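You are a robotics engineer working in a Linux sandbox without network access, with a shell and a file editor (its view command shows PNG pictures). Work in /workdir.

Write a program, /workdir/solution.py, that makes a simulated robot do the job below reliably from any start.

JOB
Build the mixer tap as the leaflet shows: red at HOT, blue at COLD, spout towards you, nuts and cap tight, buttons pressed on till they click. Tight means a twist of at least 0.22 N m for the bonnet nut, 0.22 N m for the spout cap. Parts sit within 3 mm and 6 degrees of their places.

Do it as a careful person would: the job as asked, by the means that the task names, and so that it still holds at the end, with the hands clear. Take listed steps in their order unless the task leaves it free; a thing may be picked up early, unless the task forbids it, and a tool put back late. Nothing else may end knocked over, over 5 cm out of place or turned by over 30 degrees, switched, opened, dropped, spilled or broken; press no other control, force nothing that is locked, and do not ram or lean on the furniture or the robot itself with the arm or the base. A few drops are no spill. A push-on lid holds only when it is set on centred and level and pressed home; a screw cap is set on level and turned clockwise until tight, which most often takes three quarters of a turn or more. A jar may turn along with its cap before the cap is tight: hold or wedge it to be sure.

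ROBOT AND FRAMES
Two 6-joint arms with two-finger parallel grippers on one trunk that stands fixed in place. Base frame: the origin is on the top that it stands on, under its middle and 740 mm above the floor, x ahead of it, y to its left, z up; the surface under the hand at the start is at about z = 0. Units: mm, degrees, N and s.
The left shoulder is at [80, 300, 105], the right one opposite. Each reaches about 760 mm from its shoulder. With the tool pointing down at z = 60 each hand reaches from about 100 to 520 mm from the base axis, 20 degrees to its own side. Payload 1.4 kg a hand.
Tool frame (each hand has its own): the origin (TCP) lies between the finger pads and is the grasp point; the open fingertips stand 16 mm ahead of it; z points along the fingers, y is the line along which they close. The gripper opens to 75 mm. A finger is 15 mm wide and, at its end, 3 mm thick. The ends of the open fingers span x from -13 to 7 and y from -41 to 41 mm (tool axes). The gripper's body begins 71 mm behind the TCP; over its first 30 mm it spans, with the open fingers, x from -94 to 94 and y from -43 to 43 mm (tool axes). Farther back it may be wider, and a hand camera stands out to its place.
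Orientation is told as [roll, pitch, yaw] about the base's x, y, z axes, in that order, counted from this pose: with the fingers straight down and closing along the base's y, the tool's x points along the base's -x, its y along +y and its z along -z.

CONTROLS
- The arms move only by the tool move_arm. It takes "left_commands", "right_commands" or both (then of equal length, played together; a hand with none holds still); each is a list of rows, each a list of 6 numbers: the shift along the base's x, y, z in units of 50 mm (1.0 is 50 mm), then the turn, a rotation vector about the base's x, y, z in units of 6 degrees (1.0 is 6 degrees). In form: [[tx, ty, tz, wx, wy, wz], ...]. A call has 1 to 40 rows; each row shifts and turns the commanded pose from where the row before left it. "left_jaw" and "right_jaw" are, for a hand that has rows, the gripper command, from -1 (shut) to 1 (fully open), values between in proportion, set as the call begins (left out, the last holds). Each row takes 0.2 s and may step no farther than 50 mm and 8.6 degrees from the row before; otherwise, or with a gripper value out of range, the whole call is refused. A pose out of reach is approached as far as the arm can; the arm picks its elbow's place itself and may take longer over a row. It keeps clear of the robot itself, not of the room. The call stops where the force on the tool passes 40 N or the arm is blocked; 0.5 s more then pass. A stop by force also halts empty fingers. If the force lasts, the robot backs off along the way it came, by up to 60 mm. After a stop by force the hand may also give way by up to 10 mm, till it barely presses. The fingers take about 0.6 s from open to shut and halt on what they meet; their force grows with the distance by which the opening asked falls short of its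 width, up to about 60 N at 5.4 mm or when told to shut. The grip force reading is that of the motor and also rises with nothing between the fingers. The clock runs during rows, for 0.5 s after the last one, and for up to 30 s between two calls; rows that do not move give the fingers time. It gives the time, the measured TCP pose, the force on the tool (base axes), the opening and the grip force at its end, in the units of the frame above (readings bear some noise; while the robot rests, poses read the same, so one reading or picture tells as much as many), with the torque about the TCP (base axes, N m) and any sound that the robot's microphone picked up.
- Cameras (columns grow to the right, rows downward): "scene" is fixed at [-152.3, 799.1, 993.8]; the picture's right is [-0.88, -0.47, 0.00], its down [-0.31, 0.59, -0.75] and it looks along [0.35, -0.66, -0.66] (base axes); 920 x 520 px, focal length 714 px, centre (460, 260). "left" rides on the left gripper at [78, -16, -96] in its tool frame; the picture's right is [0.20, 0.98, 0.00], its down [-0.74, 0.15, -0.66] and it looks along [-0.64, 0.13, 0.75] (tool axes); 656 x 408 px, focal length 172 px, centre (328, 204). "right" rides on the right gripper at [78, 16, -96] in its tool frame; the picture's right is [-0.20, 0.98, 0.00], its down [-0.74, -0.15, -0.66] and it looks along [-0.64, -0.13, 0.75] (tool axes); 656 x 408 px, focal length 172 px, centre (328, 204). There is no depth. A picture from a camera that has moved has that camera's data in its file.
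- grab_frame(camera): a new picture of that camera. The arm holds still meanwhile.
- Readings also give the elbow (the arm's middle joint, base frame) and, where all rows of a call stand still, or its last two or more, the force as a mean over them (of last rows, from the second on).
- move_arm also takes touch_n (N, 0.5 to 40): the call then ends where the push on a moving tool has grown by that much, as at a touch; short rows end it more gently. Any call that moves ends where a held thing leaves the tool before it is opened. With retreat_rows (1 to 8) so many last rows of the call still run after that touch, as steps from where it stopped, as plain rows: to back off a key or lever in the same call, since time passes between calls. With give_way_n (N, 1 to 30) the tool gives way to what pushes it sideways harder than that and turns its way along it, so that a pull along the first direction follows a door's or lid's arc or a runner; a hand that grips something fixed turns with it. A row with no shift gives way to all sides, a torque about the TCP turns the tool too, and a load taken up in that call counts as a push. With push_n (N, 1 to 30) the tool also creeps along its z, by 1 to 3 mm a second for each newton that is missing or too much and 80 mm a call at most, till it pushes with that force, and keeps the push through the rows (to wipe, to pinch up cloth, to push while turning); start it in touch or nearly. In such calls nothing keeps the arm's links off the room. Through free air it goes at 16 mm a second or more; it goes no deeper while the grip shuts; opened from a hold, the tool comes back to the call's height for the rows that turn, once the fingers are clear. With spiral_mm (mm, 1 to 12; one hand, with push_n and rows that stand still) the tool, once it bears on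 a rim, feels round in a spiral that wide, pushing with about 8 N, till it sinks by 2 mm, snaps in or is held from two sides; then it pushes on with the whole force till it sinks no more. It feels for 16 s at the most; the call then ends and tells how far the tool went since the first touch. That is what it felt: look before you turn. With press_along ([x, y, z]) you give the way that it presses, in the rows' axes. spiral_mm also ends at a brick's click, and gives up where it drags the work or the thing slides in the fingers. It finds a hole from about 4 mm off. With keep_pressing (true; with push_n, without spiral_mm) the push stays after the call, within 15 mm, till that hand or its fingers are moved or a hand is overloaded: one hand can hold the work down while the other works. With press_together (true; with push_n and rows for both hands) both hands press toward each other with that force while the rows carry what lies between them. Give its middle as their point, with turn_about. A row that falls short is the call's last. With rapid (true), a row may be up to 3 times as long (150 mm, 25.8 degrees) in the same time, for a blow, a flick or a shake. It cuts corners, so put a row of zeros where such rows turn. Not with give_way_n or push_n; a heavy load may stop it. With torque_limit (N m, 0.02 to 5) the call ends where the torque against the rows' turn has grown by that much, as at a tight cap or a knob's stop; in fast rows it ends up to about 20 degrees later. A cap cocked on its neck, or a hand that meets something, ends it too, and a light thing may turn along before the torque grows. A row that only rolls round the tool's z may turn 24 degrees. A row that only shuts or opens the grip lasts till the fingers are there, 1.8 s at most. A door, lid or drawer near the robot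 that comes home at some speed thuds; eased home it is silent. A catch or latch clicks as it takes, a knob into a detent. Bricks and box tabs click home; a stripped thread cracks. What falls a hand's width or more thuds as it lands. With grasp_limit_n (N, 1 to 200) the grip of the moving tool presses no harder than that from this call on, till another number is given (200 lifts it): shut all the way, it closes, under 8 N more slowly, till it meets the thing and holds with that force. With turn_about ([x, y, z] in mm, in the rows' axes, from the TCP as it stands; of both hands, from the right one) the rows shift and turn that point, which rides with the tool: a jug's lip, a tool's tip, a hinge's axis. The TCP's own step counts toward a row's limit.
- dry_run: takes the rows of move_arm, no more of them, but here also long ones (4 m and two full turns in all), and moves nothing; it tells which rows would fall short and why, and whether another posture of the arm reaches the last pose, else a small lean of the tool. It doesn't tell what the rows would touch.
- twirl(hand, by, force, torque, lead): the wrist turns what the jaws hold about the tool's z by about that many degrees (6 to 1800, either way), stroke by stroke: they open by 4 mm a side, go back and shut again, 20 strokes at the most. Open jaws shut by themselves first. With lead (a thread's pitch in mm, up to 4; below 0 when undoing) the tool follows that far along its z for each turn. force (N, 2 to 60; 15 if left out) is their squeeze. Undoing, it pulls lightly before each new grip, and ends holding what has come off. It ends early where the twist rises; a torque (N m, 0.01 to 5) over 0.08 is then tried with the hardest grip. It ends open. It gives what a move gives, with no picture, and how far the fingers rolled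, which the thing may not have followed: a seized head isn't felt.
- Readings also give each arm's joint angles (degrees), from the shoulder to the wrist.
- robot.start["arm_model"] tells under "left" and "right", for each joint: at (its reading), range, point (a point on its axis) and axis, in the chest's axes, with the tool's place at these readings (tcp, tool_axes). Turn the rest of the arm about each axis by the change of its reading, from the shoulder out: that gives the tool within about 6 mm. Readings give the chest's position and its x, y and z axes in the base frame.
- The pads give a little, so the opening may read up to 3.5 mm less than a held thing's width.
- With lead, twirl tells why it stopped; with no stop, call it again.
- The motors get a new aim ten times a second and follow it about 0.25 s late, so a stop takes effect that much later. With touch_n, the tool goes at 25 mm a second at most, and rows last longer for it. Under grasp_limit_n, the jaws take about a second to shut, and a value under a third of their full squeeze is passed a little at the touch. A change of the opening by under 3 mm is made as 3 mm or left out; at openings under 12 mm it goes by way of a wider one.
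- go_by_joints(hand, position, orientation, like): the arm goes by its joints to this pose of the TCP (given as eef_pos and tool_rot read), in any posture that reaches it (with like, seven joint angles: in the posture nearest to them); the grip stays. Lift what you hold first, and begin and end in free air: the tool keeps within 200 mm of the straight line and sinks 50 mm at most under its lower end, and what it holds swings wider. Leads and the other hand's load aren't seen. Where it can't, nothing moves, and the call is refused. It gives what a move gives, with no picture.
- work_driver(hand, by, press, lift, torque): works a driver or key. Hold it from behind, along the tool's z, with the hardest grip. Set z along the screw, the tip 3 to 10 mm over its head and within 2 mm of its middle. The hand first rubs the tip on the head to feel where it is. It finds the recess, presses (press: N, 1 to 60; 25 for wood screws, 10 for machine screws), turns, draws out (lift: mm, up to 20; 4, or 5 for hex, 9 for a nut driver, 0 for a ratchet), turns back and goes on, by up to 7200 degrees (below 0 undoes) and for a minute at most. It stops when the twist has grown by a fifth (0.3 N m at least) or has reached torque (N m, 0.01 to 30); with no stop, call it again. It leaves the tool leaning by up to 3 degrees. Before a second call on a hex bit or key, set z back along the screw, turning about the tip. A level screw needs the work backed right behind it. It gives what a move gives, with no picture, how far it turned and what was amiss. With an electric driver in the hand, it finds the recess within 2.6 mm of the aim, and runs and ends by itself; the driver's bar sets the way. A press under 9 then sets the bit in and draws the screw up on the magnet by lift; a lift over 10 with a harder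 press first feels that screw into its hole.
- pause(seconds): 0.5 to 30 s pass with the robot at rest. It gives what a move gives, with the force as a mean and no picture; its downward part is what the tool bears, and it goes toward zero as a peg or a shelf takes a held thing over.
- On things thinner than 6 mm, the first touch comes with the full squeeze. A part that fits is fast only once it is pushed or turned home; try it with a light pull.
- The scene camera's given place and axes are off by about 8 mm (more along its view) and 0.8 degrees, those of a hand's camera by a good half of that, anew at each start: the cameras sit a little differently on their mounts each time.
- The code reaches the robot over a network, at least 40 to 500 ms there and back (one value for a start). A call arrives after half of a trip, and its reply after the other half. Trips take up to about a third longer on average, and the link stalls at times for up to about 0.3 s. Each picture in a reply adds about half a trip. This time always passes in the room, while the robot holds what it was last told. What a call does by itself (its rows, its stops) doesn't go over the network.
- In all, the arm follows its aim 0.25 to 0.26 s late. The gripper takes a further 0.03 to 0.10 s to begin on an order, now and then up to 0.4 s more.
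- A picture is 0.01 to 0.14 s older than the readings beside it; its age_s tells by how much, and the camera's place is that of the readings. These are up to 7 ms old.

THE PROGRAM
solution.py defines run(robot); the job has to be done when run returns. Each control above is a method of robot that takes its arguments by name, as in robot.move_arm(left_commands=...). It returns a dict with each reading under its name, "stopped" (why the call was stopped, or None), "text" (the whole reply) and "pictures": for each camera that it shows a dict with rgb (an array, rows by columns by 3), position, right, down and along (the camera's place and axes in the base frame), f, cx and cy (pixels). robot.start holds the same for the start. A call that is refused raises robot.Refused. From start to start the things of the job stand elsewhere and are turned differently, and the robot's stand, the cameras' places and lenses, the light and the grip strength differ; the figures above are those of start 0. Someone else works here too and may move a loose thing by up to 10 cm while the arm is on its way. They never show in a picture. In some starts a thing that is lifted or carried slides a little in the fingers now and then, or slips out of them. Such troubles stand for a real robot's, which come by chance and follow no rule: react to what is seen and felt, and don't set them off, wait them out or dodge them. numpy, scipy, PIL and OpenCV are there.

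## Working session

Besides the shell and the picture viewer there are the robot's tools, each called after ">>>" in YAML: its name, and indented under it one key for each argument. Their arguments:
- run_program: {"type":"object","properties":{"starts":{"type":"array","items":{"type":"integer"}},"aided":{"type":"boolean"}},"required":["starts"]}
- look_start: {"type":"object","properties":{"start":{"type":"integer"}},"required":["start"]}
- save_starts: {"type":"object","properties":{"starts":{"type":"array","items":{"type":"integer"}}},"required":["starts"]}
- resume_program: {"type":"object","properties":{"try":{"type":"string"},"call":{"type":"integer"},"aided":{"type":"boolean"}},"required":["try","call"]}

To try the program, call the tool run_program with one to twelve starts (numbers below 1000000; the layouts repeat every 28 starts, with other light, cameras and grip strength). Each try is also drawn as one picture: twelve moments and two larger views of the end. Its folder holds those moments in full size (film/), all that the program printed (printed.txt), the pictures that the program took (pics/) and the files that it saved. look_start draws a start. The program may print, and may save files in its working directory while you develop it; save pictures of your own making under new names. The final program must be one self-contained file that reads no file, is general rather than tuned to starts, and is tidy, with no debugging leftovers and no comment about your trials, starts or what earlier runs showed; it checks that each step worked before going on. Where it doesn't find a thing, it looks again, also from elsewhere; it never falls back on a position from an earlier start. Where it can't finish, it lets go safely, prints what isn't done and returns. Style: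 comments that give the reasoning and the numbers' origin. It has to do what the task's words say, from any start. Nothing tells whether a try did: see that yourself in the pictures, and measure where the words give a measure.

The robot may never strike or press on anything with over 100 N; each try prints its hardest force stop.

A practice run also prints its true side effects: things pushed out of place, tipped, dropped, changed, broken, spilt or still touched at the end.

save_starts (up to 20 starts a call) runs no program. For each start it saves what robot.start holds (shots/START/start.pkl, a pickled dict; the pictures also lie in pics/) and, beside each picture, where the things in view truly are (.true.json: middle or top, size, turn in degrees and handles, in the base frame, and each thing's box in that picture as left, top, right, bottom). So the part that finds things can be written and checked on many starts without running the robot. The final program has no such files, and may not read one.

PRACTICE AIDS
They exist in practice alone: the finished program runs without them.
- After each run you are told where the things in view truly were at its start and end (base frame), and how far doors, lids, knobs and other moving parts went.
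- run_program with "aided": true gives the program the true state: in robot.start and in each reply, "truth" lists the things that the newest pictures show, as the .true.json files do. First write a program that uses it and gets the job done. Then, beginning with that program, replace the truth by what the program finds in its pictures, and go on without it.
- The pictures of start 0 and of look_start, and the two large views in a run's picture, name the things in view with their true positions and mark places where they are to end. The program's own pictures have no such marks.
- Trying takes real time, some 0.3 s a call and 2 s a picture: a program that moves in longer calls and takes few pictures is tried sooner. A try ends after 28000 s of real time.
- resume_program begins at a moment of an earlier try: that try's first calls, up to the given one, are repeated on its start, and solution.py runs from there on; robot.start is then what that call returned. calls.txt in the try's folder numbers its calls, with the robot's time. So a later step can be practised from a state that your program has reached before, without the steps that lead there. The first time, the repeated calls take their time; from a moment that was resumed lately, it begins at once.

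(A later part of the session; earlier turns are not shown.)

>>> run_program:
  starts: [225,227,229,231,232,234,236,237,239]

```text
start 225: the program ran to its end; ended at 1700 s after 868 calls; force stops 0; side effects: none; picture: runs/033_start225/film.png
truly, at the start (base frame, mm): base plate middle [318.0, 114.0, 17.0], turned 0.0 degrees; deck cover middle [315.0, 19.0, 8.0], turned 8.0 degrees; valve seat middle [172.0, -108.0, 5.0], turned -110.0 degrees; hot cartridge middle [211.0, 229.0, 39.0], turned -99.0 degrees; bell cover middle [426.0, -231.0, 17.0], turned -81.0 degrees; tap knob middle [393.0, 181.0, 12.0], turned -92.0 degrees; bearing ring middle [157.0, -196.0, 4.0], turned -58.0 degrees; valve seat middle [233.0, -123.0, 5.0], turned -88.0 degrees; cold cartridge middle [309.0, 214.0, 39.0], turned -99.0 degrees; bell cover middle [420.0, -318.0, 17.0], turned -82.0 degrees; tap knob middle [525.0, 136.0, 12.0], turned -109.0 degrees; bearing ring middle [179.0, -360.0, 4.0], turned -92.0 degrees; diverter middle [260.0, 222.0, 21.0], turned -99.0 degrees; spout middle [423.0, -414.0, 40.0], turned -80.0 degrees; bonnet nut middle [447.0, -79.0, 7.0], turned -121.0 degrees; hot button middle [238.0, -170.0, 6.0], turned -89.0 degrees
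truly, at the end (base frame, mm): base plate middle [323.0, -190.0, 33.0], turned 90.0 degrees; deck cover middle [323.0, -191.0, 43.0], turned 90.0 degrees; bell cover middle [322.0, -90.0, 68.0], turned -51.0 degrees; tap knob middle [323.0, -90.0, 96.0], turned 149.0 degrees; bearing ring middle [323.0, -190.0, 55.0], turned -60.0 degrees; bell cover middle [322.0, -290.0, 68.0], turned -93.0 degrees; tap knob middle [322.0, -290.0, 96.0], turned 141.0 degrees; bearing ring middle [324.0, -190.0, 95.0], turned -27.0 degrees; diverter middle [323.0, -190.0, 95.0], turned 159.0 degrees; spout middle [251.0, -188.0, 91.0], turned -92.0 degrees; hot button middle [323.0, -90.0, 114.0], turned -144.0 degrees; cold button middle [323.0, -290.0, 114.0], turned 175.0 degrees; spout cap middle [323.0, -190.0, 110.0], turned -159.0 degrees; buffer middle [278.0, 310.0, 21.0], turned 0.0 degrees; fridge door middle [328.0, 560.0, 46.0], turned -90.0 degrees; drilled block middle [262.0, 222.0, 8.0], turned -99.0 degrees
The tap is built.

start 227: the program ran to its end; ended at 1691 s after 946 calls; force stops 0; side effects: none; picture: runs/033_start227/film.png
truly, at the start (base frame, mm): base plate middle [339.0, 107.0, 17.0], turned 0.0 degrees; deck cover middle [282.0, 23.0, 8.0], turned 5.0 degrees; valve seat middle [175.0, -45.0, 5.0], turned -88.0 degrees; bell cover middle [423.0, -228.0, 17.0], turned -88.0 degrees; tap knob middle [378.0, 180.0, 12.0], turned -93.0 degrees; bearing ring middle [158.0, -227.0, 4.0], turned -98.0 degrees; valve seat middle [247.0, -109.0, 5.0], turned -89.0 degrees; cold cartridge middle [312.0, 219.0, 39.0], turned -96.0 degrees; bell cover middle [417.0, -300.0, 17.0], turned -84.0 degrees; tap knob middle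 [595.0, 165.0, 12.0], turned -65.0 degrees; bearing ring middle [224.0, -315.0, 4.0], turned -117.0 degrees; spout middle [387.0, -383.0, 40.0], turned -92.0 degrees; bonnet nut middle [453.0, -65.0, 7.0], turned -113.0 degrees; hot button middle [208.0, -130.0, 6.0], turned -65.0 degrees; bonnet nut middle [450.0, -145.0, 7.0], turned -96.0 degrees; cold button middle [236.0, -208.0, 6.0], turned -103.0 degrees
truly, at the end (base frame, mm): base plate middle [323.0, -189.0, 33.0], turned 90.0 degrees; deck cover middle [323.0, -191.0, 43.0], turned 90.0 degrees; bell cover middle [322.0, -90.0, 68.0], turned -73.0 degrees; tap knob middle [323.0, -90.0, 96.0], turned 121.0 degrees; bearing ring middle [322.0, -190.0, 55.0], turned -58.0 degrees; bell cover middle [323.0, -290.0, 68.0], turned -119.0 degrees; tap knob middle [322.0, -290.0, 96.0], turned -169.0 degrees; bearing ring middle [324.0, -190.0, 95.0], turned -20.0 degrees; diverter middle [323.0, -190.0, 95.0], turned 163.0 degrees; spout middle [251.0, -189.0, 91.0], turned -91.0 degrees; hot button middle [323.0, -90.0, 114.0], turned -94.0 degrees; cold button middle [323.0, -290.0, 114.0], turned 167.0 degrees; spout cap middle [323.0, -190.0, 110.0], turned -113.0 degrees; buffer middle [278.0, 310.0, 21.0], turned 0.0 degrees; wooden stand middle [390.0, -384.0, 17.0], turned -92.0 degrees; fridge door middle [328.0, 560.0, 46.0], turned -90.0 degrees
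Trouble: the valve seat is not where it was.
Trouble: the spout cap is not where it was.
The tap is built.

start 229: the program ran to its end; ended at 1713 s after 871 calls; force stops 0; side effects: none; picture: runs/033_start229/film.png
truly, at the start (base frame, mm): base plate middle [312.0, 97.0, 17.0], turned 3.0 degrees; deck cover middle [306.0, 13.0, 8.0], turned 2.0 degrees; valve seat middle [167.0, -64.0, 5.0], turned -88.0 degrees; hot cartridge middle [174.0, 200.0, 39.0], turned -95.0 degrees; bell cover middle [438.0, -237.0, 17.0], turned -92.0 degrees; tap knob middle [384.0, 188.0, 12.0], turned -77.0 degrees; bearing ring middle [160.0, -243.0, 4.0], turned -110.0 degrees; valve seat middle [222.0, -52.0, 5.0], turned -97.0 degrees; cold cartridge middle [273.0, 192.0, 39.0], turned -95.0 degrees; bell cover middle [409.0, -308.0, 17.0], turned -88.0 degrees; tap knob middle [471.0, 185.0, 12.0], turned -56.0 degrees; bearing ring middle [246.0, -360.0, 4.0], turned -56.0 degrees; diverter middle [223.0, 196.0, 21.0], turned -95.0 degrees; spout middle [408.0, -410.0, 40.0], turned -90.0 degrees; bonnet nut middle [433.0, -82.0, 7.0], turned -87.0 degrees; hot button middle [238.0, -270.0, 6.0], turned -121.0 degrees
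truly, at the end (base frame, mm): base plate middle [323.0, -190.0, 33.0], turned 90.0 degrees; deck cover middle [323.0, -191.0, 43.0], turned 90.0 degrees; bell cover middle [322.0, -90.0, 68.0], turned -64.0 degrees; tap knob middle [323.0, -90.0, 96.0], turned -178.0 degrees; bearing ring middle [323.0, -190.0, 55.0], turned -86.0 degrees; bell cover middle [322.0, -291.0, 68.0], turned -114.0 degrees; tap knob middle [323.0, -290.0, 96.0], turned -156.0 degrees; bearing ring middle [324.0, -190.0, 95.0], turned 39.0 degrees; diverter middle [323.0, -190.0, 95.0], turned 169.0 degrees; spout middle [251.0, -191.0, 91.0], turned -90.0 degrees; hot button middle [323.0, -90.0, 114.0], turned -135.0 degrees; cold button middle [323.0, -290.0, 114.0], turned -178.0 degrees; spout cap middle [323.0, -190.0, 110.0], turned -75.0 degrees; buffer middle [278.0, 310.0, 21.0], turned 0.0 degrees; fridge door middle [328.0, 560.0, 46.0], turned -90.0 degrees; wooden stand middle [411.0, -410.0, 17.0], turned -90.0 degrees
The tap is built.

start 231: the program ran to its end; ended at 1903 s after 892 calls; force stops 0; side effects: none; picture: runs/033_start231/film.png
truly, at the start (base frame, mm): base plate middle [343.0, 113.0, 17.0], turned 0.0 degrees; deck cover middle [349.0, 25.0, 8.0], turned 2.0 degrees; valve seat middle [171.0, -114.0, 5.0], turned -74.0 degrees; hot cartridge middle [213.0, 233.0, 39.0], turned -119.0 degrees; bell cover middle [456.0, -241.0, 17.0], turned -87.0 degrees; tap knob middle [401.0, 204.0, 12.0], turned -107.0 degrees; bearing ring middle [201.0, -262.0, 4.0], turned -90.0 degrees; valve seat middle [230.0, -82.0, 5.0], turned -101.0 degrees; cold cartridge middle [300.0, 185.0, 39.0], turned -119.0 degrees; bell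 cover middle [417.0, -328.0, 17.0], turned -94.0 degrees; tap knob middle [484.0, 189.0, 12.0], turned -87.0 degrees; bearing ring middle [240.0, -376.0, 4.0], turned -76.0 degrees; diverter middle [257.0, 209.0, 21.0], turned -119.0 degrees; spout middle [381.0, -422.0, 40.0], turned -101.0 degrees; bonnet nut middle [430.0, -67.0, 7.0], turned -85.0 degrees; hot button middle [190.0, -167.0, 6.0], turned -91.0 degrees
truly, at the end (base frame, mm): base plate middle [323.0, -189.0, 33.0], turned 90.0 degrees; deck cover middle [322.0, -190.0, 43.0], turned 90.0 degrees; bell cover middle [323.0, -90.0, 68.0], turned -112.0 degrees; tap knob middle [323.0, -90.0, 96.0], turned 133.0 degrees; bearing ring middle [323.0, -190.0, 55.0], turned -126.0 degrees; bell cover middle [322.0, -290.0, 68.0], turned -107.0 degrees; tap knob middle [323.0, -290.0, 96.0], turned 103.0 degrees; bearing ring middle [324.0, -190.0, 95.0], turned -38.0 degrees; diverter middle [323.0, -190.0, 95.0], turned 134.0 degrees; spout middle [251.0, -189.0, 91.0], turned -91.0 degrees; hot button middle [323.0, -90.0, 114.0], turned -96.0 degrees; cold button middle [323.0, -290.0, 114.0], turned -178.0 degrees; spout cap middle [323.0, -190.0, 110.0], turned -5.0 degrees; wooden stand middle [385.0, -423.0, 17.0], turned -101.0 degrees; fridge door middle [328.0, 560.0, 46.0], turned -90.0 degrees; drilled block middle [258.0, 209.0, 8.0], turned -119.0 degrees
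The tap is built.

start 232: the program ran to its end; ended at 1679 s after 919 calls; force stops 0; side effects: none; picture: runs/033_start232/film.png
truly, at the start (base frame, mm): base plate middle [325.0, 117.0, 17.0], turned -1.0 degrees; deck cover middle [305.0, 19.0, 8.0], turned -7.0 degrees; valve seat middle [147.0, -73.0, 5.0], turned -100.0 degrees; hot cartridge middle [173.0, 199.0, 39.0], turned -82.0 degrees; bell cover middle [424.0, -235.0, 17.0], turned -95.0 degrees; tap knob middle [377.0, 217.0, 12.0], turned -94.0 degrees; bearing ring middle [165.0, -192.0, 4.0], turned -78.0 degrees; valve seat middle [218.0, -86.0, 5.0], turned -70.0 degrees; cold cartridge middle [272.0, 212.0, 39.0], turned -82.0 degrees; bell cover middle [415.0, -312.0, 17.0], turned -82.0 degrees; tap knob middle [462.0, 211.0, 12.0], turned -94.0 degrees; bearing ring middle [257.0, -380.0, 4.0], turned -92.0 degrees; diverter middle [222.0, 205.0, 21.0], turned -82.0 degrees; spout middle [446.0, -382.0, 40.0], turned -89.0 degrees; bonnet nut middle [437.0, -83.0, 7.0], turned -92.0 degrees; hot button middle [220.0, -255.0, 6.0], turned -71.0 degrees
truly, at the end (base frame, mm): base plate middle [323.0, -190.0, 33.0], turned 90.0 degrees; deck cover middle [322.0, -190.0, 43.0], turned 90.0 degrees; bell cover middle [322.0, -90.0, 68.0], turned -95.0 degrees; tap knob middle [323.0, -90.0, 96.0], turned 151.0 degrees; bearing ring middle [323.0, -190.0, 55.0], turned -80.0 degrees; bell cover middle [322.0, -290.0, 68.0], turned -122.0 degrees; tap knob middle [323.0, -290.0, 96.0], turned 91.0 degrees; bearing ring middle [324.0, -191.0, 95.0], turned -61.0 degrees; diverter middle [323.0, -190.0, 95.0], turned -179.0 degrees; spout middle [251.0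, -189.0, 91.0], turned -91.0 degrees; hot button middle [323.0, -90.0, 114.0], turned -104.0 degrees; cold button middle [323.0, -290.0, 114.0], turned 171.0 degrees; spout cap middle [323.0, -190.0, 110.0], turned -46.0 degrees; buffer middle [278.0, 310.0, 21.0], turned 0.0 degrees; fridge door middle [328.0, 560.0, 46.0], turned -90.0 degrees; drilled block middle [225.0, 205.0, 8.0], turned -82.0 degrees
The tap is built.

start 234: the program ran to its end; ended at 1995 s after 889 calls; force stops 0; side effects: none; picture: runs/033_start234/film.png
truly, at the start (base frame, mm): base plate middle [347.0, 117.0, 17.0], turned 1.0 degrees; deck cover middle [263.0, 27.0, 8.0], turned -1.0 degrees; valve seat middle [130.0, -118.0, 5.0], turned -118.0 degrees; hot cartridge middle [214.0, 240.0, 39.0], turned -118.0 degrees; bell cover middle [440.0, -231.0, 17.0], turned -89.0 degrees; tap knob middle [380.0, 211.0, 12.0], turned -110.0 degrees; bearing ring middle [167.0, -227.0, 4.0], turned -91.0 degrees; valve seat middle [185.0, -132.0, 5.0], turned -63.0 degrees; cold cartridge middle [303.0, 194.0, 39.0], turned -118.0 degrees; bell cover middle [433.0, -307.0, 17.0], turned -89.0 degrees; tap knob middle [548.0, 161.0, 12.0], turned -124.0 degrees; bearing ring middle [240.0, -393.0, 4.0], turned -94.0 degrees; diverter middle [259.0, 217.0, 21.0], turned -118.0 degrees; spout middle [396.0, -429.0, 40.0], turned -84.0 degrees; bonnet nut middle [424.0, -77.0, 7.0], turned -63.0 degrees; hot button middle [231.0, -132.0, 6.0], turned -69.0 degrees
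truly, at the end (base frame, mm): base plate middle [323.0, -190.0, 33.0], turned 90.0 degrees; deck cover middle [323.0, -191.0, 43.0], turned 90.0 degrees; bell cover middle [323.0, -91.0, 68.0], turned -60.0 degrees; tap knob middle [323.0, -90.0, 96.0], turned 134.0 degrees; bearing ring middle [323.0, -190.0, 55.0], turned -72.0 degrees; bell cover middle [322.0, -290.0, 68.0], turned -24.0 degrees; tap knob middle [323.0, -290.0, 96.0], turned 120.0 degrees; bearing ring middle [324.0, -191.0, 95.0], turned -63.0 degrees; diverter middle [323.0, -190.0, 95.0], turned 141.0 degrees; spout middle [251.0, -188.0, 91.0], turned -92.0 degrees; hot button middle [323.0, -90.0, 114.0], turned -118.0 degrees; cold button middle [323.0, -290.0, 114.0], turned -175.0 degrees; spout cap middle [323.0, -190.0, 110.0], turned -13.0 degrees; buffer middle [278.0, 310.0, 21.0], turned 0.0 degrees; fridge door middle [328.0, 560.0, 46.0], turned -90.0 degrees; wooden stand middle [398.0, -430.0, 17.0], turned -85.0 degrees
The tap is built.

start 236: the program ran to its end; ended at 1873 s after 887 calls; force stops 0; side effects: none; picture: runs/033_start236/film.png
truly, at the start (base frame, mm): base plate middle [343.0, 113.0, 17.0], turned 0.0 degrees; deck cover middle [338.0, 23.0, 8.0], turned 3.0 degrees; valve seat middle [187.0, -94.0, 5.0], turned -66.0 degrees; hot cartridge middle [205.0, 182.0, 39.0], turned -79.0 degrees; bell cover middle [424.0, -214.0, 17.0], turned -73.0 degrees; tap knob middle [376.0, 194.0, 12.0], turned -90.0 degrees; bearing ring middle [171.0, -269.0, 4.0], turned -100.0 degrees; valve seat middle [183.0, -178.0, 5.0], turned -85.0 degrees; cold cartridge middle [303.0, 201.0, 39.0], turned -79.0 degrees; bell cover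 middle [418.0, -312.0, 17.0], turned -95.0 degrees; tap knob middle [549.0, 163.0, 12.0], turned -86.0 degrees; bearing ring middle [205.0, -350.0, 4.0], turned -84.0 degrees; diverter middle [254.0, 192.0, 21.0], turned -79.0 degrees; spout middle [468.0, -411.0, 40.0], turned -100.0 degrees; bonnet nut middle [435.0, -58.0, 7.0], turned -100.0 degrees; hot button middle [233.0, -90.0, 6.0], turned -97.0 degrees
truly, at the end (base frame, mm): base plate middle [323.0, -189.0, 33.0], turned 90.0 degrees; deck cover middle [323.0, -190.0, 43.0], turned 90.0 degrees; bell cover middle [323.0, -90.0, 68.0], turned -35.0 degrees; tap knob middle [323.0, -90.0, 96.0], turned 149.0 degrees; bearing ring middle [323.0, -190.0, 55.0], turned -56.0 degrees; bell cover middle [322.0, -290.0, 68.0], turned -140.0 degrees; tap knob middle [323.0, -290.0, 96.0], turned 167.0 degrees; bearing ring middle [324.0, -191.0, 95.0], turned -29.0 degrees; diverter middle [323.0, -190.0, 95.0], turned 174.0 degrees; spout middle [251.0, -188.0, 91.0], turned -92.0 degrees; hot button middle [323.0, -90.0, 114.0], turned -142.0 degrees; cold button middle [323.0, -290.0, 114.0], turned -161.0 degrees; spout cap middle [323.0, -190.0, 110.0], turned -150.0 degrees; fridge door middle [328.0, 560.0, 46.0], turned -90.0 degrees; oil tin middle [398.0, 308.0, 11.0], turned -90.0 degrees; drilled block middle [256.0, 191.0, 8.0], turned -79.0 degrees
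Trouble: the hot cartridge slipped out of the fingers.
Trouble: the bell cover is not where it was.
The tap is built.

start 237: the program ran to its end; ended at 1703 s after 860 calls; force stops 0; side effects: none; picture: runs/033_start237/film.png
truly, at the start (base frame, mm): base plate middle [343.0, 113.0, 17.0], turned 0.0 degrees; deck cover middle [322.0, 16.0, 8.0], turned -6.0 degrees; valve seat middle [161.0, -99.0, 5.0], turned -64.0 degrees; hot cartridge middle [221.0, 186.0, 39.0], turned -82.0 degrees; bell cover middle [431.0, -223.0, 17.0], turned -85.0 degrees; tap knob middle [390.0, 209.0, 12.0], turned -91.0 degrees; bearing ring middle [174.0, -204.0, 4.0], turned -63.0 degrees; valve seat middle [241.0, -66.0, 5.0], turned -105.0 degrees; cold cartridge middle [320.0, 200.0, 39.0], turned -82.0 degrees; bell cover middle [455.0, -306.0, 17.0], turned -91.0 degrees; tap knob middle [508.0, 223.0, 12.0], turned -56.0 degrees; bearing ring middle [237.0, -328.0, 4.0], turned -76.0 degrees; diverter middle [271.0, 193.0, 21.0], turned -82.0 degrees; spout middle [409.0, -408.0, 40.0], turned -71.0 degrees; bonnet nut middle [445.0, -63.0, 7.0], turned -88.0 degrees; hot button middle [237.0, -159.0, 6.0], turned -74.0 degrees
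truly, at the end (base frame, mm): base plate middle [323.0, -190.0, 33.0], turned 90.0 degrees; deck cover middle [322.0, -190.0, 43.0], turned 90.0 degrees; bell cover middle [322.0, -90.0, 68.0], turned -65.0 degrees; tap knob middle [323.0, -90.0, 96.0], turned -146.0 degrees; bearing ring middle [323.0, -190.0, 55.0], turned -64.0 degrees; bell cover middle [323.0, -290.0, 68.0], turned -92.0 degrees; tap knob middle [322.0, -290.0, 96.0], turned -165.0 degrees; bearing ring middle [323.0, -190.0, 95.0], turned 15.0 degrees; diverter middle [323.0, -190.0, 95.0], turned 172.0 degrees; spout middle [251.0, -188.0, 91.0], turned -92.0 degrees; hot button middle [324.0, -90.0, 114.0], turned -87.0 degrees; cold button middle [323.0, -290.0, 114.0], turned 166.0 degrees; spout cap middle [323.0, -190.0, 110.0], turned -101.0 degrees; buffer middle [278.0, 310.0, 21.0], turned 0.0 degrees; fridge door middle [328.0, 560.0, 46.0], turned -90.0 degrees; wooden stand middle [412.0, -408.0, 17.0], turned -72.0 degrees
The tap is built.

start 239: the program ran to its end; ended at 1716 s after 953 calls; force stops 0; side effects: none; picture: runs/033_start239/film.png
truly, at the start (base frame, mm): base plate middle [318.0, 124.0, 17.0], turned 2.0 degrees; deck cover middle [333.0, 17.0, 8.0], turned 7.0 degrees; valve seat middle [177.0, -120.0, 5.0], turned -62.0 degrees; hot cartridge middle [162.0, 239.0, 39.0], turned -97.0 degrees; bell cover middle [415.0, -240.0, 17.0], turned -96.0 degrees; tap knob middle [346.0, 213.0, 12.0], turned -60.0 degrees; bearing ring middle [175.0, -208.0, 4.0], turned -75.0 degrees; valve seat middle [218.0, -79.0, 5.0], turned -95.0 degrees; bell cover middle [455.0, -315.0, 17.0], turned -91.0 degrees; tap knob middle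 [529.0, 151.0, 12.0], turned -94.0 degrees; bearing ring middle [209.0, -297.0, 4.0], turned -58.0 degrees; diverter middle [212.0, 233.0, 21.0], turned -97.0 degrees; spout middle [449.0, -407.0, 40.0], turned -76.0 degrees; bonnet nut middle [413.0, -72.0, 7.0], turned -104.0 degrees; hot button middle [234.0, -154.0, 6.0], turned -78.0 degrees; bonnet nut middle [418.0, -138.0, 7.0], turned -60.0 degrees
truly, at the end (base frame, mm): base plate middle [323.0, -189.0, 33.0], turned 90.0 degrees; deck cover middle [323.0, -190.0, 43.0], turned 90.0 degrees; bell cover middle [323.0, -90.0, 68.0], turned -21.0 degrees; tap knob middle [323.0, -290.0, 96.0], turned 156.0 degrees; bearing ring middle [323.0, -190.0, 55.0], turned -65.0 degrees; bell cover middle [322.0, -290.0, 68.0], turned -177.0 degrees; tap knob middle [322.0, -90.0, 96.0], turned -150.0 degrees; bearing ring middle [323.0, -191.0, 95.0], turned 56.0 degrees; diverter middle [323.0, -190.0, 95.0], turned 169.0 degrees; spout middle [251.0, -189.0, 91.0], turned -91.0 degrees; hot button middle [323.0, -90.0, 114.0], turned -128.0 degrees; cold button middle [323.0, -290.0, 114.0], turned -166.0 degrees; spout cap middle [323.0, -190.0, 110.0], turned -100.0 degrees; buffer middle [278.0, 310.0, 21.0], turned 0.0 degrees; drilled block middle [214.0, 233.0, 8.0], turned -97.0 degrees; fridge door middle [328.0, 560.0, 46.0], turned -90.0 degrees
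Trouble: the deck cover is not where it was.
The tap is built.
```

>>> run_program:
  starts: [240,242,243,245,246,248,249,251,258,261,266]

```text
start 240: the program ran to its end; ended at 1872 s after 955 calls; force stops 0; side effects: none; picture: runs/034_start240/film.png
truly, at the start (base frame, mm): base plate middle [309.0, 109.0, 17.0], turned 1.0 degrees; deck cover middle [268.0, 19.0, 8.0], turned 0.0 degrees; valve seat middle [152.0, -96.0, 5.0], turned -123.0 degrees; hot cartridge middle [209.0, 186.0, 39.0], turned -82.0 degrees; bell cover middle [419.0, -220.0, 17.0], turned -103.0 degrees; tap knob middle [383.0, 192.0, 12.0], turned -102.0 degrees; bearing ring middle [209.0, -268.0, 4.0], turned -127.0 degrees; valve seat middle [197.0, -73.0, 5.0], turned -84.0 degrees; bell cover middle [411.0, -296.0, 17.0], turned -95.0 degrees; tap knob middle [543.0, 157.0, 12.0], turned -109.0 degrees; bearing ring middle [175.0, -337.0, 4.0], turned -92.0 degrees; diverter middle [258.0, 193.0, 21.0], turned -82.0 degrees; spout middle [373.0, -405.0, 40.0], turned -101.0 degrees; bonnet nut middle [463.0, -34.0, 7.0], turned -88.0 degrees; hot button middle [210.0, -118.0, 6.0], turned -98.0 degrees; bonnet nut middle [459.0, -115.0, 7.0], turned -89.0 degrees
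truly, at the end (base frame, mm): base plate middle [323.0, -189.0, 33.0], turned 90.0 degrees; deck cover middle [323.0, -191.0, 43.0], turned 90.0 degrees; bell cover middle [323.0, -91.0, 68.0], turned -104.0 degrees; tap knob middle [323.0, -90.0, 96.0], turned 137.0 degrees; bearing ring middle [323.0, -190.0, 55.0], turned -173.0 degrees; bell cover middle [322.0, -290.0, 68.0], turned -75.0 degrees; tap knob middle [323.0, -290.0, 96.0], turned 127.0 degrees; bearing ring middle [324.0, -190.0, 95.0], turned -27.0 degrees; diverter middle [323.0, -190.0, 95.0], turned 177.0 degrees; spout middle [251.0, -188.0, 91.0], turned -92.0 degrees; hot button middle [323.0, -90.0, 114.0], turned -125.0 degrees; cold button middle [323.0, -290.0, 114.0], turned -115.0 degrees; spout cap middle [323.0, -190.0, 110.0], turned -83.0 degrees; buffer middle [278.0, 310.0, 21.0], turned 0.0 degrees; wooden stand middle [375.0, -406.0, 17.0], turned -101.0 degrees; wooden rest middle [309.0, 109.0, 7.0], turned -89.0 degrees
Trouble: the tap knob is not where it was.
The tap is built.

start 242: the program ran to its end; ended at 1732 s after 896 calls; force stops 0; side effects: none; picture: runs/034_start242/film.png
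truly, at the start (base frame, mm): base plate middle [343.0, 113.0, 17.0], turned 0.0 degrees; deck cover middle [324.0, 23.0, 8.0], turned 7.0 degrees; valve seat middle [194.0, -50.0, 5.0], turned -66.0 degrees; hot cartridge middle [198.0, 190.0, 39.0], turned -69.0 degrees; bell cover middle [435.0, -229.0, 17.0], turned -89.0 degrees; tap knob middle [377.0, 209.0, 12.0], turned -78.0 degrees; bearing ring middle [158.0, -176.0, 4.0], turned -77.0 degrees; valve seat middle [237.0, -89.0, 5.0], turned -91.0 degrees; cold cartridge middle [291.0, 227.0, 39.0], turned -69.0 degrees; bell cover middle [434.0, -313.0, 17.0], turned -114.0 degrees; tap knob middle [504.0, 220.0, 12.0], turned -58.0 degrees; bearing ring middle [162.0, -256.0, 4.0], turned -68.0 degrees; diverter middle [244.0, 208.0, 21.0], turned -69.0 degrees; spout middle [403.0, -429.0, 40.0], turned -95.0 degrees; bonnet nut middle [426.0, -73.0, 7.0], turned -103.0 degrees; hot button middle [234.0, -164.0, 6.0], turned -65.0 degrees
truly, at the end (base frame, mm): base plate middle [323.0, -190.0, 33.0], turned 90.0 degrees; deck cover middle [323.0, -190.0, 43.0], turned 90.0 degrees; bell cover middle [323.0, -90.0, 68.0], turned -129.0 degrees; tap knob middle [323.0, -90.0, 96.0], turned 161.0 degrees; bearing ring middle [322.0, -190.0, 55.0], turned -88.0 degrees; bell cover middle [323.0, -289.0, 68.0], turned -103.0 degrees; tap knob middle [323.0, -290.0, 96.0], turned -153.0 degrees; bearing ring middle [324.0, -191.0, 95.0], turned -32.0 degrees; diverter middle [323.0, -190.0, 95.0], turned -167.0 degrees; spout middle [251.0, -188.0, 91.0], turned -92.0 degrees; hot button middle [323.0, -90.0, 114.0], turned -115.0 degrees; cold button middle [323.0, -290.0, 114.0], turned -160.0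 degrees; spout cap middle [323.0, -190.0, 110.0], turned -149.0 degrees; buffer middle [278.0, 310.0, 21.0], turned 0.0 degrees; fridge door middle [328.0, 560.0, 46.0], turned -90.0 degrees; wooden stand middle [405.0, -429.0, 17.0], turned -95.0 degrees
Trouble: the spout cap slipped out of the fingers.
The tap is built.

start 243: the program ran to its end; ended at 1598 s after 839 calls; force stops 0; side effects: none; picture: runs/034_start243/film.png
truly, at the start (base frame, mm): base plate middle [340.0, 116.0, 17.0], turned -1.0 degrees; deck cover middle [319.0, 20.0, 8.0], turned 2.0 degrees; valve seat middle [174.0, -176.0, 5.0], turned -68.0 degrees; hot cartridge middle [172.0, 197.0, 39.0], turned -69.0 degrees; bell cover middle [421.0, -239.0, 17.0], turned -90.0 degrees; tap knob middle [391.0, 228.0, 12.0], turned -78.0 degrees; bearing ring middle [173.0, -247.0, 4.0], turned -83.0 degrees; valve seat middle [204.0, -117.0, 5.0], turned -118.0 degrees; bell cover middle [421.0, -330.0, 17.0], turned -98.0 degrees; bearing ring middle [213.0, -350.0, 4.0], turned -112.0 degrees; diverter middle [219.0, 215.0, 21.0], turned -69.0 degrees; spout middle [466.0, -412.0, 40.0], turned -84.0 degrees; bonnet nut middle [417.0, -80.0, 7.0], turned -71.0 degrees; hot button middle [250.0, -138.0, 6.0], turned -81.0 degrees; bonnet nut middle [423.0, -155.0, 7.0], turned -86.0 degrees; cold button middle [225.0, -205.0, 6.0], turned -97.0 degrees
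truly, at the end (base frame, mm): base plate middle [323.0, -190.0, 33.0], turned 90.0 degrees; deck cover middle [323.0, -191.0, 43.0], turned 90.0 degrees; bell cover middle [322.0, -90.0, 68.0], turned -62.0 degrees; tap knob middle [323.0, -90.0, 96.0], turned -142.0 degrees; bearing ring middle [323.0, -190.0, 55.0], turned -53.0 degrees; bell cover middle [322.0, -290.0, 68.0], turned -107.0 degrees; tap knob middle [323.0, -290.0, 96.0], turned 142.0 degrees; bearing ring middle [324.0, -190.0, 95.0], turned -57.0 degrees; diverter middle [323.0, -190.0, 95.0], turned -165.0 degrees; spout middle [251.0, -188.0, 91.0], turned -92.0 degrees; hot button middle [323.0, -90.0, 114.0], turned -118.0 degrees; cold button middle [323.0, -290.0, 114.0], turned -171.0 degrees; spout cap middle [323.0, -190.0, 110.0], turned -54.0 degrees; buffer middle [278.0, 310.0, 21.0], turned 0.0 degrees; fridge door middle [328.0, 560.0, 46.0], turned -90.0 degrees; drilled block middle [220.0, 214.0, 8.0], turned -69.0 degrees
The tap is built.

start 245: the program ran to its end; ended at 1639 s after 879 calls; force stops 0; side effects: none; picture: runs/034_start245/film.png
truly, at the start (base frame, mm): base plate middle [330.0, 126.0, 17.0], turned 2.0 degrees; deck cover middle [344.0, 26.0, 8.0], turned 7.0 degrees; valve seat middle [112.0, -157.0, 5.0], turned -114.0 degrees; hot cartridge middle [212.0, 205.0, 39.0], turned -88.0 degrees; bell cover middle [459.0, -220.0, 17.0], turned -95.0 degrees; tap knob middle [399.0, 210.0, 12.0], turned -104.0 degrees; bearing ring middle [163.0, -238.0, 4.0], turned -107.0 degrees; valve seat middle [236.0, -101.0, 5.0], turned -110.0 degrees; cold cartridge middle [312.0, 210.0, 39.0], turned -88.0 degrees; bell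 cover middle [421.0, -310.0, 17.0], turned -96.0 degrees; tap knob middle [535.0, 198.0, 12.0], turned -94.0 degrees; bearing ring middle [216.0, -362.0, 4.0], turned -103.0 degrees; diverter middle [262.0, 207.0, 21.0], turned -88.0 degrees; spout middle [397.0, -403.0, 40.0], turned -94.0 degrees; bonnet nut middle [442.0, -72.0, 7.0], turned -79.0 degrees; hot button middle [178.0, -179.0, 6.0], turned -101.0 degrees
truly, at the end (base frame, mm): base plate middle [323.0, -190.0, 33.0], turned 90.0 degrees; deck cover middle [323.0, -191.0, 43.0], turned 90.0 degrees; bell cover middle [322.0, -90.0, 68.0], turned -56.0 degrees; tap knob middle [323.0, -90.0, 96.0], turned 130.0 degrees; bearing ring middle [323.0, -190.0, 55.0], turned -88.0 degrees; bell cover middle [322.0, -290.0, 68.0], turned -111.0 degrees; tap knob middle [323.0, -290.0, 96.0], turned 166.0 degrees; bearing ring middle [324.0, -190.0, 95.0], turned -48.0 degrees; diverter middle [323.0, -190.0, 95.0], turned 163.0 degrees; spout middle [251.0, -188.0, 91.0], turned -92.0 degrees; hot button middle [323.0, -90.0, 114.0], turned -97.0 degrees; cold button middle [323.0, -290.0, 114.0], turned 177.0 degrees; spout cap middle [323.0, -190.0, 110.0], turned -124.0 degrees; buffer middle [278.0, 310.0, 21.0], turned 0.0 degrees; wooden stand middle [400.0, -404.0, 17.0], turned -95.0 degrees; fridge door middle [328.0, 560.0, 46.0], turned -90.0 degrees
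The tap is built.

start 246: the program ran to its end; ended at 1853 s after 921 calls; force stops 0; side effects: none; picture: runs/034_start246/film.png
truly, at the start (base frame, mm): base plate middle [321.0, 113.0, 17.0], turned 1.0 degrees; deck cover middle [245.0, 26.0, 8.0], turned -5.0 degrees; valve seat middle [159.0, -105.0, 5.0], turned -115.0 degrees; hot cartridge middle [167.0, 236.0, 39.0], turned -99.0 degrees; bell cover middle [419.0, -191.0, 17.0], turned -105.0 degrees; tap knob middle [338.0, 199.0, 12.0], turned -105.0 degrees; bearing ring middle [223.0, -274.0, 4.0], turned -83.0 degrees; valve seat middle [227.0, -109.0, 5.0], turned -126.0 degrees; bell cover middle [437.0, -303.0, 17.0], turned -66.0 degrees; tap knob middle [544.0, 165.0, 12.0], turned -76.0 degrees; bearing ring middle [180.0, -340.0, 4.0], turned -101.0 degrees; spout middle [410.0, -402.0, 40.0], turned -91.0 degrees; bonnet nut middle [431.0, -39.0, 7.0], turned -108.0 degrees; hot button middle [185.0, -168.0, 6.0], turned -103.0 degrees; bonnet nut middle [437.0, -112.0, 7.0], turned -64.0 degrees; cold button middle [249.0, -214.0, 6.0], turned -88.0 degrees
truly, at the end (base frame, mm): base plate middle [323.0, -190.0, 33.0], turned 90.0 degrees; deck cover middle [322.0, -190.0, 43.0], turned 90.0 degrees; bell cover middle [322.0, -89.0, 68.0], turned -106.0 degrees; tap knob middle [323.0, -90.0, 96.0], turned -175.0 degrees; bearing ring middle [323.0, -190.0, 55.0], turned -149.0 degrees; bell cover middle [322.0, -290.0, 68.0], turned -67.0 degrees; tap knob middle [323.0, -290.0, 96.0], turned 173.0 degrees; bearing ring middle [323.0, -190.0, 95.0], turned -45.0 degrees; diverter middle [323.0, -190.0, 95.0], turned 159.0 degrees; spout middle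 [251.0, -189.0, 91.0], turned -91.0 degrees; hot button middle [323.0, -90.0, 114.0], turned -107.0 degrees; cold button middle [323.0, -290.0, 114.0], turned 162.0 degrees; spout cap middle [323.0, -190.0, 110.0], turned -77.0 degrees; drilled block middle [218.0, 228.0, 8.0], turned -99.0 degrees; fridge door middle [328.0, 560.0, 46.0], turned -90.0 degrees; wooden stand middle [411.0, -402.0, 17.0], turned -91.0 degrees
Trouble: the bearing ring is not where it was.
The tap is built.

start 248: the program ran to its end; ended at 1849 s after 963 calls; force stops 0; side effects: none; picture: runs/034_start248/film.png
truly, at the start (base frame, mm): base plate middle [337.0, 113.0, 17.0], turned 1.0 degrees; deck cover middle [336.0, 35.0, 8.0], turned 2.0 degrees; valve seat middle [170.0, -160.0, 5.0], turned -77.0 degrees; bell cover middle [442.0, -220.0, 17.0], turned -82.0 degrees; tap knob middle [367.0, 194.0, 12.0], turned -108.0 degrees; bearing ring middle [163.0, -230.0, 4.0], turned -70.0 degrees; valve seat middle [222.0, -56.0, 5.0], turned -125.0 degrees; cold cartridge middle [284.0, 235.0, 39.0], turned -66.0 degrees; bell cover middle [424.0, -307.0, 17.0], turned -78.0 degrees; tap knob middle [518.0, 161.0, 12.0], turned -64.0 degrees; bearing ring middle [244.0, -332.0, 4.0], turned -83.0 degrees; spout middle [438.0, -403.0, 40.0], turned -94.0 degrees; bonnet nut middle [416.0, -40.0, 7.0], turned -95.0 degrees; hot button middle [227.0, -99.0, 6.0], turned -116.0 degrees; bonnet nut middle [437.0, -124.0, 7.0], turned -88.0 degrees; cold button middle [224.0, -245.0, 6.0], turned -81.0 degrees
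truly, at the end (base frame, mm): base plate middle [323.0, -190.0, 33.0], turned 90.0 degrees; deck cover middle [323.0, -190.0, 43.0], turned 90.0 degrees; bell cover middle [322.0, -90.0, 68.0], turned -158.0 degrees; tap knob middle [323.0, -89.0, 96.0], turned -157.0 degrees; bearing ring middle [322.0, -190.0, 55.0], turned -51.0 degrees; bell cover middle [322.0, -290.0, 68.0], turned -134.0 degrees; tap knob middle [323.0, -290.0, 96.0], turned -169.0 degrees; bearing ring middle [324.0, -190.0, 95.0], turned 7.0 degrees; diverter middle [323.0, -190.0, 95.0], turned -174.0 degrees; spout middle [251.0, -188.0, 91.0], turned -92.0 degrees; hot button middle [323.0, -90.0, 114.0], turned -152.0 degrees; cold button middle [323.0, -290.0, 114.0], turned -152.0 degrees; spout cap middle [323.0, -190.0, 110.0], turned -92.0 degrees; buffer middle [278.0, 310.0, 21.0], turned 0.0 degrees; fridge door middle [328.0, 560.0, 46.0], turned -90.0 degrees; drilled block middle [240.0, 214.0, 8.0], turned -65.0 degrees
Trouble: the bell cover slipped out of the fingers.
The tap is built.

start 249: the program ran to its end; ended at 1692 s after 907 calls; force stops 0; side effects: none; picture: runs/034_start249/film.png
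truly, at the start (base frame, mm): base plate middle [333.0, 118.0, 17.0], turned -1.0 degrees; deck cover middle [293.0, 17.0, 8.0], turned 8.0 degrees; valve seat middle [190.0, -87.0, 5.0], turned -81.0 degrees; hot cartridge middle [138.0, 232.0, 39.0], turned -113.0 degrees; bell cover middle [428.0, -208.0, 17.0], turned -91.0 degrees; tap knob middle [374.0, 227.0, 12.0], turned -67.0 degrees; bearing ring middle [166.0, -163.0, 4.0], turned -88.0 degrees; valve seat middle [242.0, -107.0, 5.0], turned -73.0 degrees; cold cartridge middle [230.0, 193.0, 39.0], turned -113.0 degrees; bell cover middle [440.0, -310.0, 17.0], turned -109.0 degrees; tap knob middle [570.0, 204.0, 12.0], turned -95.0 degrees; bearing ring middle [172.0, -261.0, 4.0], turned -100.0 degrees; diverter middle [184.0, 213.0, 21.0], turned -113.0 degrees; spout middle [403.0, -405.0, 40.0], turned -102.0 degrees; bonnet nut middle [411.0, -74.0, 7.0], turned -97.0 degrees; hot button middle [254.0, -167.0, 6.0], turned -93.0 degrees
truly, at the end (base frame, mm): base plate middle [323.0, -189.0, 33.0], turned 90.0 degrees; deck cover middle [323.0, -190.0, 43.0], turned 90.0 degrees; bell cover middle [323.0, -90.0, 68.0], turned -106.0 degrees; tap knob middle [323.0, -90.0, 96.0], turned -84.0 degrees; bearing ring middle [323.0, -190.0, 55.0], turned -118.0 degrees; bell cover middle [322.0, -290.0, 68.0], turned -110.0 degrees; tap knob middle [323.0, -290.0, 96.0], turned 155.0 degrees; bearing ring middle [324.0, -190.0, 95.0], turned -55.0 degrees; diverter middle [323.0, -190.0, 95.0], turned 134.0 degrees; spout middle [251.0, -189.0, 91.0], turned -92.0 degrees; hot button middle [323.0, -90.0, 114.0], turned 163.0 degrees; cold button middle [323.0, -290.0, 114.0], turned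 -176.0 degrees; spout cap middle [323.0, -190.0, 110.0], turned -72.0 degrees; fridge door middle [328.0, 560.0, 46.0], turned -90.0 degrees; wooden stand middle [408.0, -406.0, 17.0], turned -102.0 degrees; drilled block middle [185.0, 212.0, 8.0], turned -113.0 degrees
Trouble: the valve seat is not where it was.
The tap is built.

start 251: the program ran to its end; ended at 1631 s after 895 calls; force stops 0; side effects: none; picture: runs/034_start251/film.png
truly, at the start (base frame, mm): base plate middle [324.0, 125.0, 17.0], turned 3.0 degrees; deck cover middle [292.0, 21.0, 8.0], turned 7.0 degrees; valve seat middle [153.0, -168.0, 5.0], turned -107.0 degrees; hot cartridge middle [191.0, 223.0, 39.0], turned -84.0 degrees; bell cover middle [425.0, -224.0, 17.0], turned -85.0 degrees; tap knob middle [403.0, 204.0, 12.0], turned -107.0 degrees; bearing ring middle [173.0, -261.0, 4.0], turned -75.0 degrees; valve seat middle [244.0, -101.0, 5.0], turned -63.0 degrees; bell cover middle [414.0, -352.0, 17.0], turned -85.0 degrees; tap knob middle [510.0, 233.0, 12.0], turned -93.0 degrees; bearing ring middle [191.0, -328.0, 4.0], turned -109.0 degrees; diverter middle [241.0, 229.0, 21.0], turned -84.0 degrees; spout middle [435.0, -426.0, 40.0], turned -93.0 degrees; bonnet nut middle [421.0, -80.0, 7.0], turned -88.0 degrees; hot button middle [215.0, -162.0, 6.0], turned -84.0 degrees; bonnet nut middle [446.0, -147.0, 7.0], turned -81.0 degrees
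truly, at the end (base frame, mm): base plate middle [323.0, -190.0, 33.0], turned 90.0 degrees; deck cover middle [323.0, -191.0, 43.0], turned 90.0 degrees; bell cover middle [323.0, -90.0, 68.0], turned -106.0 degrees; tap knob middle [323.0, -91.0, 96.0], turned 147.0 degrees; bearing ring middle [323.0, -190.0, 55.0], turned -42.0 degrees; bell cover middle [322.0, -290.0, 68.0], turned -111.0 degrees; tap knob middle [323.0, -290.0, 96.0], turned 160.0 degrees; bearing ring middle [324.0, -191.0, 95.0], turned -59.0 degrees; diverter middle [323.0, -190.0, 95.0], turned 177.0 degrees; spout middle [251.0, -189.0, 91.0], turned -91.0 degrees; hot button middle [323.0, -90.0, 114.0], turned -124.0 degrees; cold button middle [323.0, -290.0, 114.0], turned -152.0 degrees; spout cap middle [323.0, -190.0, 110.0], turned -94.0 degrees; buffer middle [278.0, 310.0, 21.0], turned 0.0 degrees; drilled block middle [244.0, 229.0, 8.0], turned -83.0 degrees; fridge door middle [328.0, 560.0, 46.0], turned -90.0 degrees
Trouble: the tap knob is not where it was.
The tap is built.

start 258: the program ran to its end; ended at 2107 s after 1030 calls; force stops 0; side effects: none; picture: runs/034_start258/film.png
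truly, at the start (base frame, mm): base plate middle [360.0, 115.0, 17.0], turned 1.0 degrees; deck cover middle [276.0, 27.0, 8.0], turned 1.0 degrees; valve seat middle [179.0, -47.0, 5.0], turned -126.0 degrees; hot cartridge middle [129.0, 222.0, 39.0], turned -109.0 degrees; bell cover middle [417.0, -222.0, 17.0], turned -80.0 degrees; tap knob middle [376.0, 222.0, 12.0], turned -69.0 degrees; bearing ring middle [160.0, -226.0, 4.0], turned -116.0 degrees; valve seat middle [196.0, -119.0, 5.0], turned -105.0 degrees; cold cartridge middle [224.0, 189.0, 39.0], turned -109.0 degrees; bell cover middle [435.0, -309.0, 17.0], turned -94.0 degrees; tap knob middle [598.0, 112.0, 12.0], turned -101.0 degrees; bearing ring middle [228.0, -347.0, 4.0], turned -89.0 degrees; diverter middle [176.0, 205.0, 21.0], turned -109.0 degrees; spout middle [389.0, -413.0, 40.0], turned -78.0 degrees; bonnet nut middle [438.0, -81.0, 7.0], turned -91.0 degrees; hot button middle [233.0, -110.0, 6.0], turned -96.0 degrees
truly, at the end (base frame, mm): base plate middle [323.0, -189.0, 33.0], turned 90.0 degrees; deck cover middle [323.0, -191.0, 43.0], turned 90.0 degrees; bell cover middle [323.0, -91.0, 68.0], turned -63.0 degrees; tap knob middle [323.0, -290.0, 96.0], turned -140.0 degrees; bearing ring middle [322.0, -190.0, 55.0], turned -97.0 degrees; bell cover middle [322.0, -290.0, 68.0], turned -117.0 degrees; tap knob middle [323.0, -90.0, 96.0], turned -153.0 degrees; bearing ring middle [324.0, -190.0, 95.0], turned -18.0 degrees; diverter middle [323.0, -190.0, 95.0], turned 147.0 degrees; spout middle [251.0, -188.0, 91.0], turned -92.0 degrees; hot button middle [323.0, -90.0, 114.0], turned -142.0 degrees; cold button middle [323.0, -290.0, 114.0], turned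 -141.0 degrees; spout cap middle [323.0, -190.0, 110.0], turned 8.0 degrees; buffer middle [278.0, 310.0, 21.0], turned 0.0 degrees; wooden stand middle [390.0, -414.0, 17.0], turned -78.0 degrees; fridge door middle [328.0, 560.0, 46.0], turned -90.0 degrees
Trouble: the bell cover slipped out of the fingers.
Trouble: the tap knob is not where it was.
The tap is built.

start 261: the program ran to its end; ended at 1562 s after 883 calls; force stops 0; side effects: none; picture: runs/034_start261/film.png
truly, at the start (base frame, mm): base plate middle [307.0, 112.0, 17.0], turned 6.0 degrees; deck cover middle [361.0, 12.0, 8.0], turned 1.0 degrees; valve seat middle [132.0, -101.0, 5.0], turned -56.0 degrees; hot cartridge middle [195.0, 208.0, 39.0], turned -85.0 degrees; bell cover middle [413.0, -236.0, 17.0], turned -96.0 degrees; tap knob middle [369.0, 221.0, 12.0], turned -88.0 degrees; bearing ring middle [165.0, -214.0, 4.0], turned -104.0 degrees; valve seat middle [230.0, -73.0, 5.0], turned -55.0 degrees; cold cartridge middle [295.0, 218.0, 39.0], turned -85.0 degrees; bell cover middle [461.0, -316.0, 17.0], turned -80.0 degrees; tap knob middle [509.0, 162.0, 12.0], turned -70.0 degrees; bearing ring middle [222.0, -350.0, 4.0], turned -83.0 degrees; diverter middle [245.0, 213.0, 21.0], turned -85.0 degrees; spout middle [435.0, -410.0, 40.0], turned -101.0 degrees; bonnet nut middle [410.0, -60.0, 7.0], turned -95.0 degrees; hot button middle [208.0, -149.0, 6.0], turned -79.0 degrees
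truly, at the end (base frame, mm): base plate middle [323.0, -191.0, 33.0], turned 90.0 degrees; deck cover middle [323.0, -191.0, 43.0], turned 90.0 degrees; bell cover middle [323.0, -91.0, 68.0], turned -71.0 degrees; tap knob middle [324.0, -290.0, 96.0], turned 121.0 degrees; bearing ring middle [323.0, -190.0, 55.0], turned -100.0 degrees; bell cover middle [322.0, -290.0, 68.0], turned -170.0 degrees; tap knob middle [323.0, -90.0, 96.0], turned -165.0 degrees; bearing ring middle [324.0, -190.0, 95.0], turned -22.0 degrees; diverter middle [323.0, -190.0, 95.0], turned 172.0 degrees; spout middle [251.0, -188.0, 91.0], turned -92.0 degrees; hot button middle [323.0, -90.0, 114.0], turned -109.0 degrees; cold button middle [324.0, -290.0, 114.0], turned 176.0 degrees; spout cap middle [323.0, -190.0, 110.0], turned -101.0 degrees; buffer middle [278.0, 310.0, 21.0], turned 0.0 degrees; fridge door middle [328.0, 560.0, 46.0], turned -90.0 degrees; drilled block middle [248.0, 213.0, 8.0], turned -85.0 degrees
The tap is built.

start 266: the program ran to its end; ended at 2341 s after 1000 calls; force stops 0; side effects: none; picture: runs/034_start266/film.png
truly, at the start (base frame, mm): base plate middle [335.0, 116.0, 17.0], turned 0.0 degrees; deck cover middle [326.0, 15.0, 8.0], turned 3.0 degrees; valve seat middle [180.0, -74.0, 5.0], turned -113.0 degrees; hot cartridge middle [235.0, 206.0, 39.0], turned -100.0 degrees; bell cover middle [424.0, -235.0, 17.0], turned -79.0 degrees; tap knob middle [404.0, 229.0, 12.0], turned -80.0 degrees; bearing ring middle [166.0, -215.0, 4.0], turned -85.0 degrees; valve seat middle [219.0, -116.0, 5.0], turned -119.0 degrees; cold cartridge middle [333.0, 188.0, 39.0], turned -100.0 degrees; bell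 cover middle [418.0, -336.0, 17.0], turned -98.0 degrees; tap knob middle [527.0, 120.0, 12.0], turned -111.0 degrees; bearing ring middle [156.0, -300.0, 4.0], turned -69.0 degrees; diverter middle [284.0, 197.0, 21.0], turned -100.0 degrees; spout middle [383.0, -414.0, 40.0], turned -91.0 degrees; bonnet nut middle [422.0, -73.0, 7.0], turned -98.0 degrees; hot button middle [235.0, -69.0, 6.0], turned -111.0 degrees
truly, at the end (base frame, mm): base plate middle [323.0, -190.0, 33.0], turned 90.0 degrees; deck cover middle [323.0, -190.0, 43.0], turned 90.0 degrees; bell cover middle [323.0, -90.0, 68.0], turned -119.0 degrees; tap knob middle [323.0, -290.0, 96.0], turned 169.0 degrees; bearing ring middle [323.0, -190.0, 55.0], turned -72.0 degrees; bell cover middle [322.0, -290.0, 68.0], turned -99.0 degrees; tap knob middle [323.0, -89.0, 96.0], turned 170.0 degrees; bearing ring middle [323.0, -190.0, 95.0], turned -76.0 degrees; diverter middle [323.0, -190.0, 95.0], turned 158.0 degrees; spout middle [251.0, -189.0, 91.0], turned -91.0 degrees; hot button middle [323.0, -90.0, 114.0], turned -156.0 degrees; cold button middle [323.0, -290.0, 114.0], turned -135.0 degrees; spout cap middle [323.0, -190.0, 110.0], turned -83.0 degrees; buffer middle [278.0, 310.0, 21.0], turned 0.0 degrees; wooden stand middle [387.0, -415.0, 17.0], turned -91.0 degrees; fridge door middle [328.0, 560.0, 46.0], turned -90.0 degrees
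Trouble: the base plate slipped out of the fingers.
Trouble: the tap knob is not where it was.
Trouble: the bearing ring slipped out of the fingers.
The tap is built.
```

```bash
cd /workdir && md5sum solution.py final_v10.py runs/034_start266/solution.py; cat runs/03[234]_*/printed.txt | sed -E 's/the [a-z ]+ (slipped|is not)/\1/' | sort | uniq -c; echo "tries with slips:" $(grep -l slipped runs/03[234]_*/printed.txt | wc -l); grep -n -E "open\(|np\.load|imread|imwrite|pickle|truth|import " solution.py; python3 - <<'E'
import cv2,glob,numpy as np
t=[]
for s in (242,243,245,246,248,249,251,258,261,266):
    im=cv2.imread(f'runs/034_start{s}/film.png')[600:1000,640:1280]
    im=cv2.resize(im,(512,320),interpolation=cv2.INTER_AREA); cv2.putText(im,str(s),(5,25),0,0.8,(255,255,255),2); t.append(im)
t+= [np.zeros_like(t[0])]*2
cv2.imwrite('v/ends.png',np.vstack([np.hstack(t[i:i+3]) for i in range(0,12,3)]))
E
```

```text
d0a431cdba636d45a2ac698a3e814072  solution.py
d0a431cdba636d45a2ac698a3e814072  final_v10.py
d0a431cdba636d45a2ac698a3e814072  runs/034_start266/solution.py
     31 The tap is built.
      1 Trouble: is not where it should be.
     14 Trouble: is not where it was.
     12 Trouble: slipped out of the fingers.
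tries with slips: 9
13:import re
14:from functools import cached_property, lru_cache, partial
15:from itertools import product
16:from typing import NamedTuple
18:import cv2
19:import numpy as np
20:from scipy.spatial import ConvexHull
21:from scipy.spatial.transform import Rotation
474:    """How far an arm's readings are from the truth; the pictures teach it."""
```

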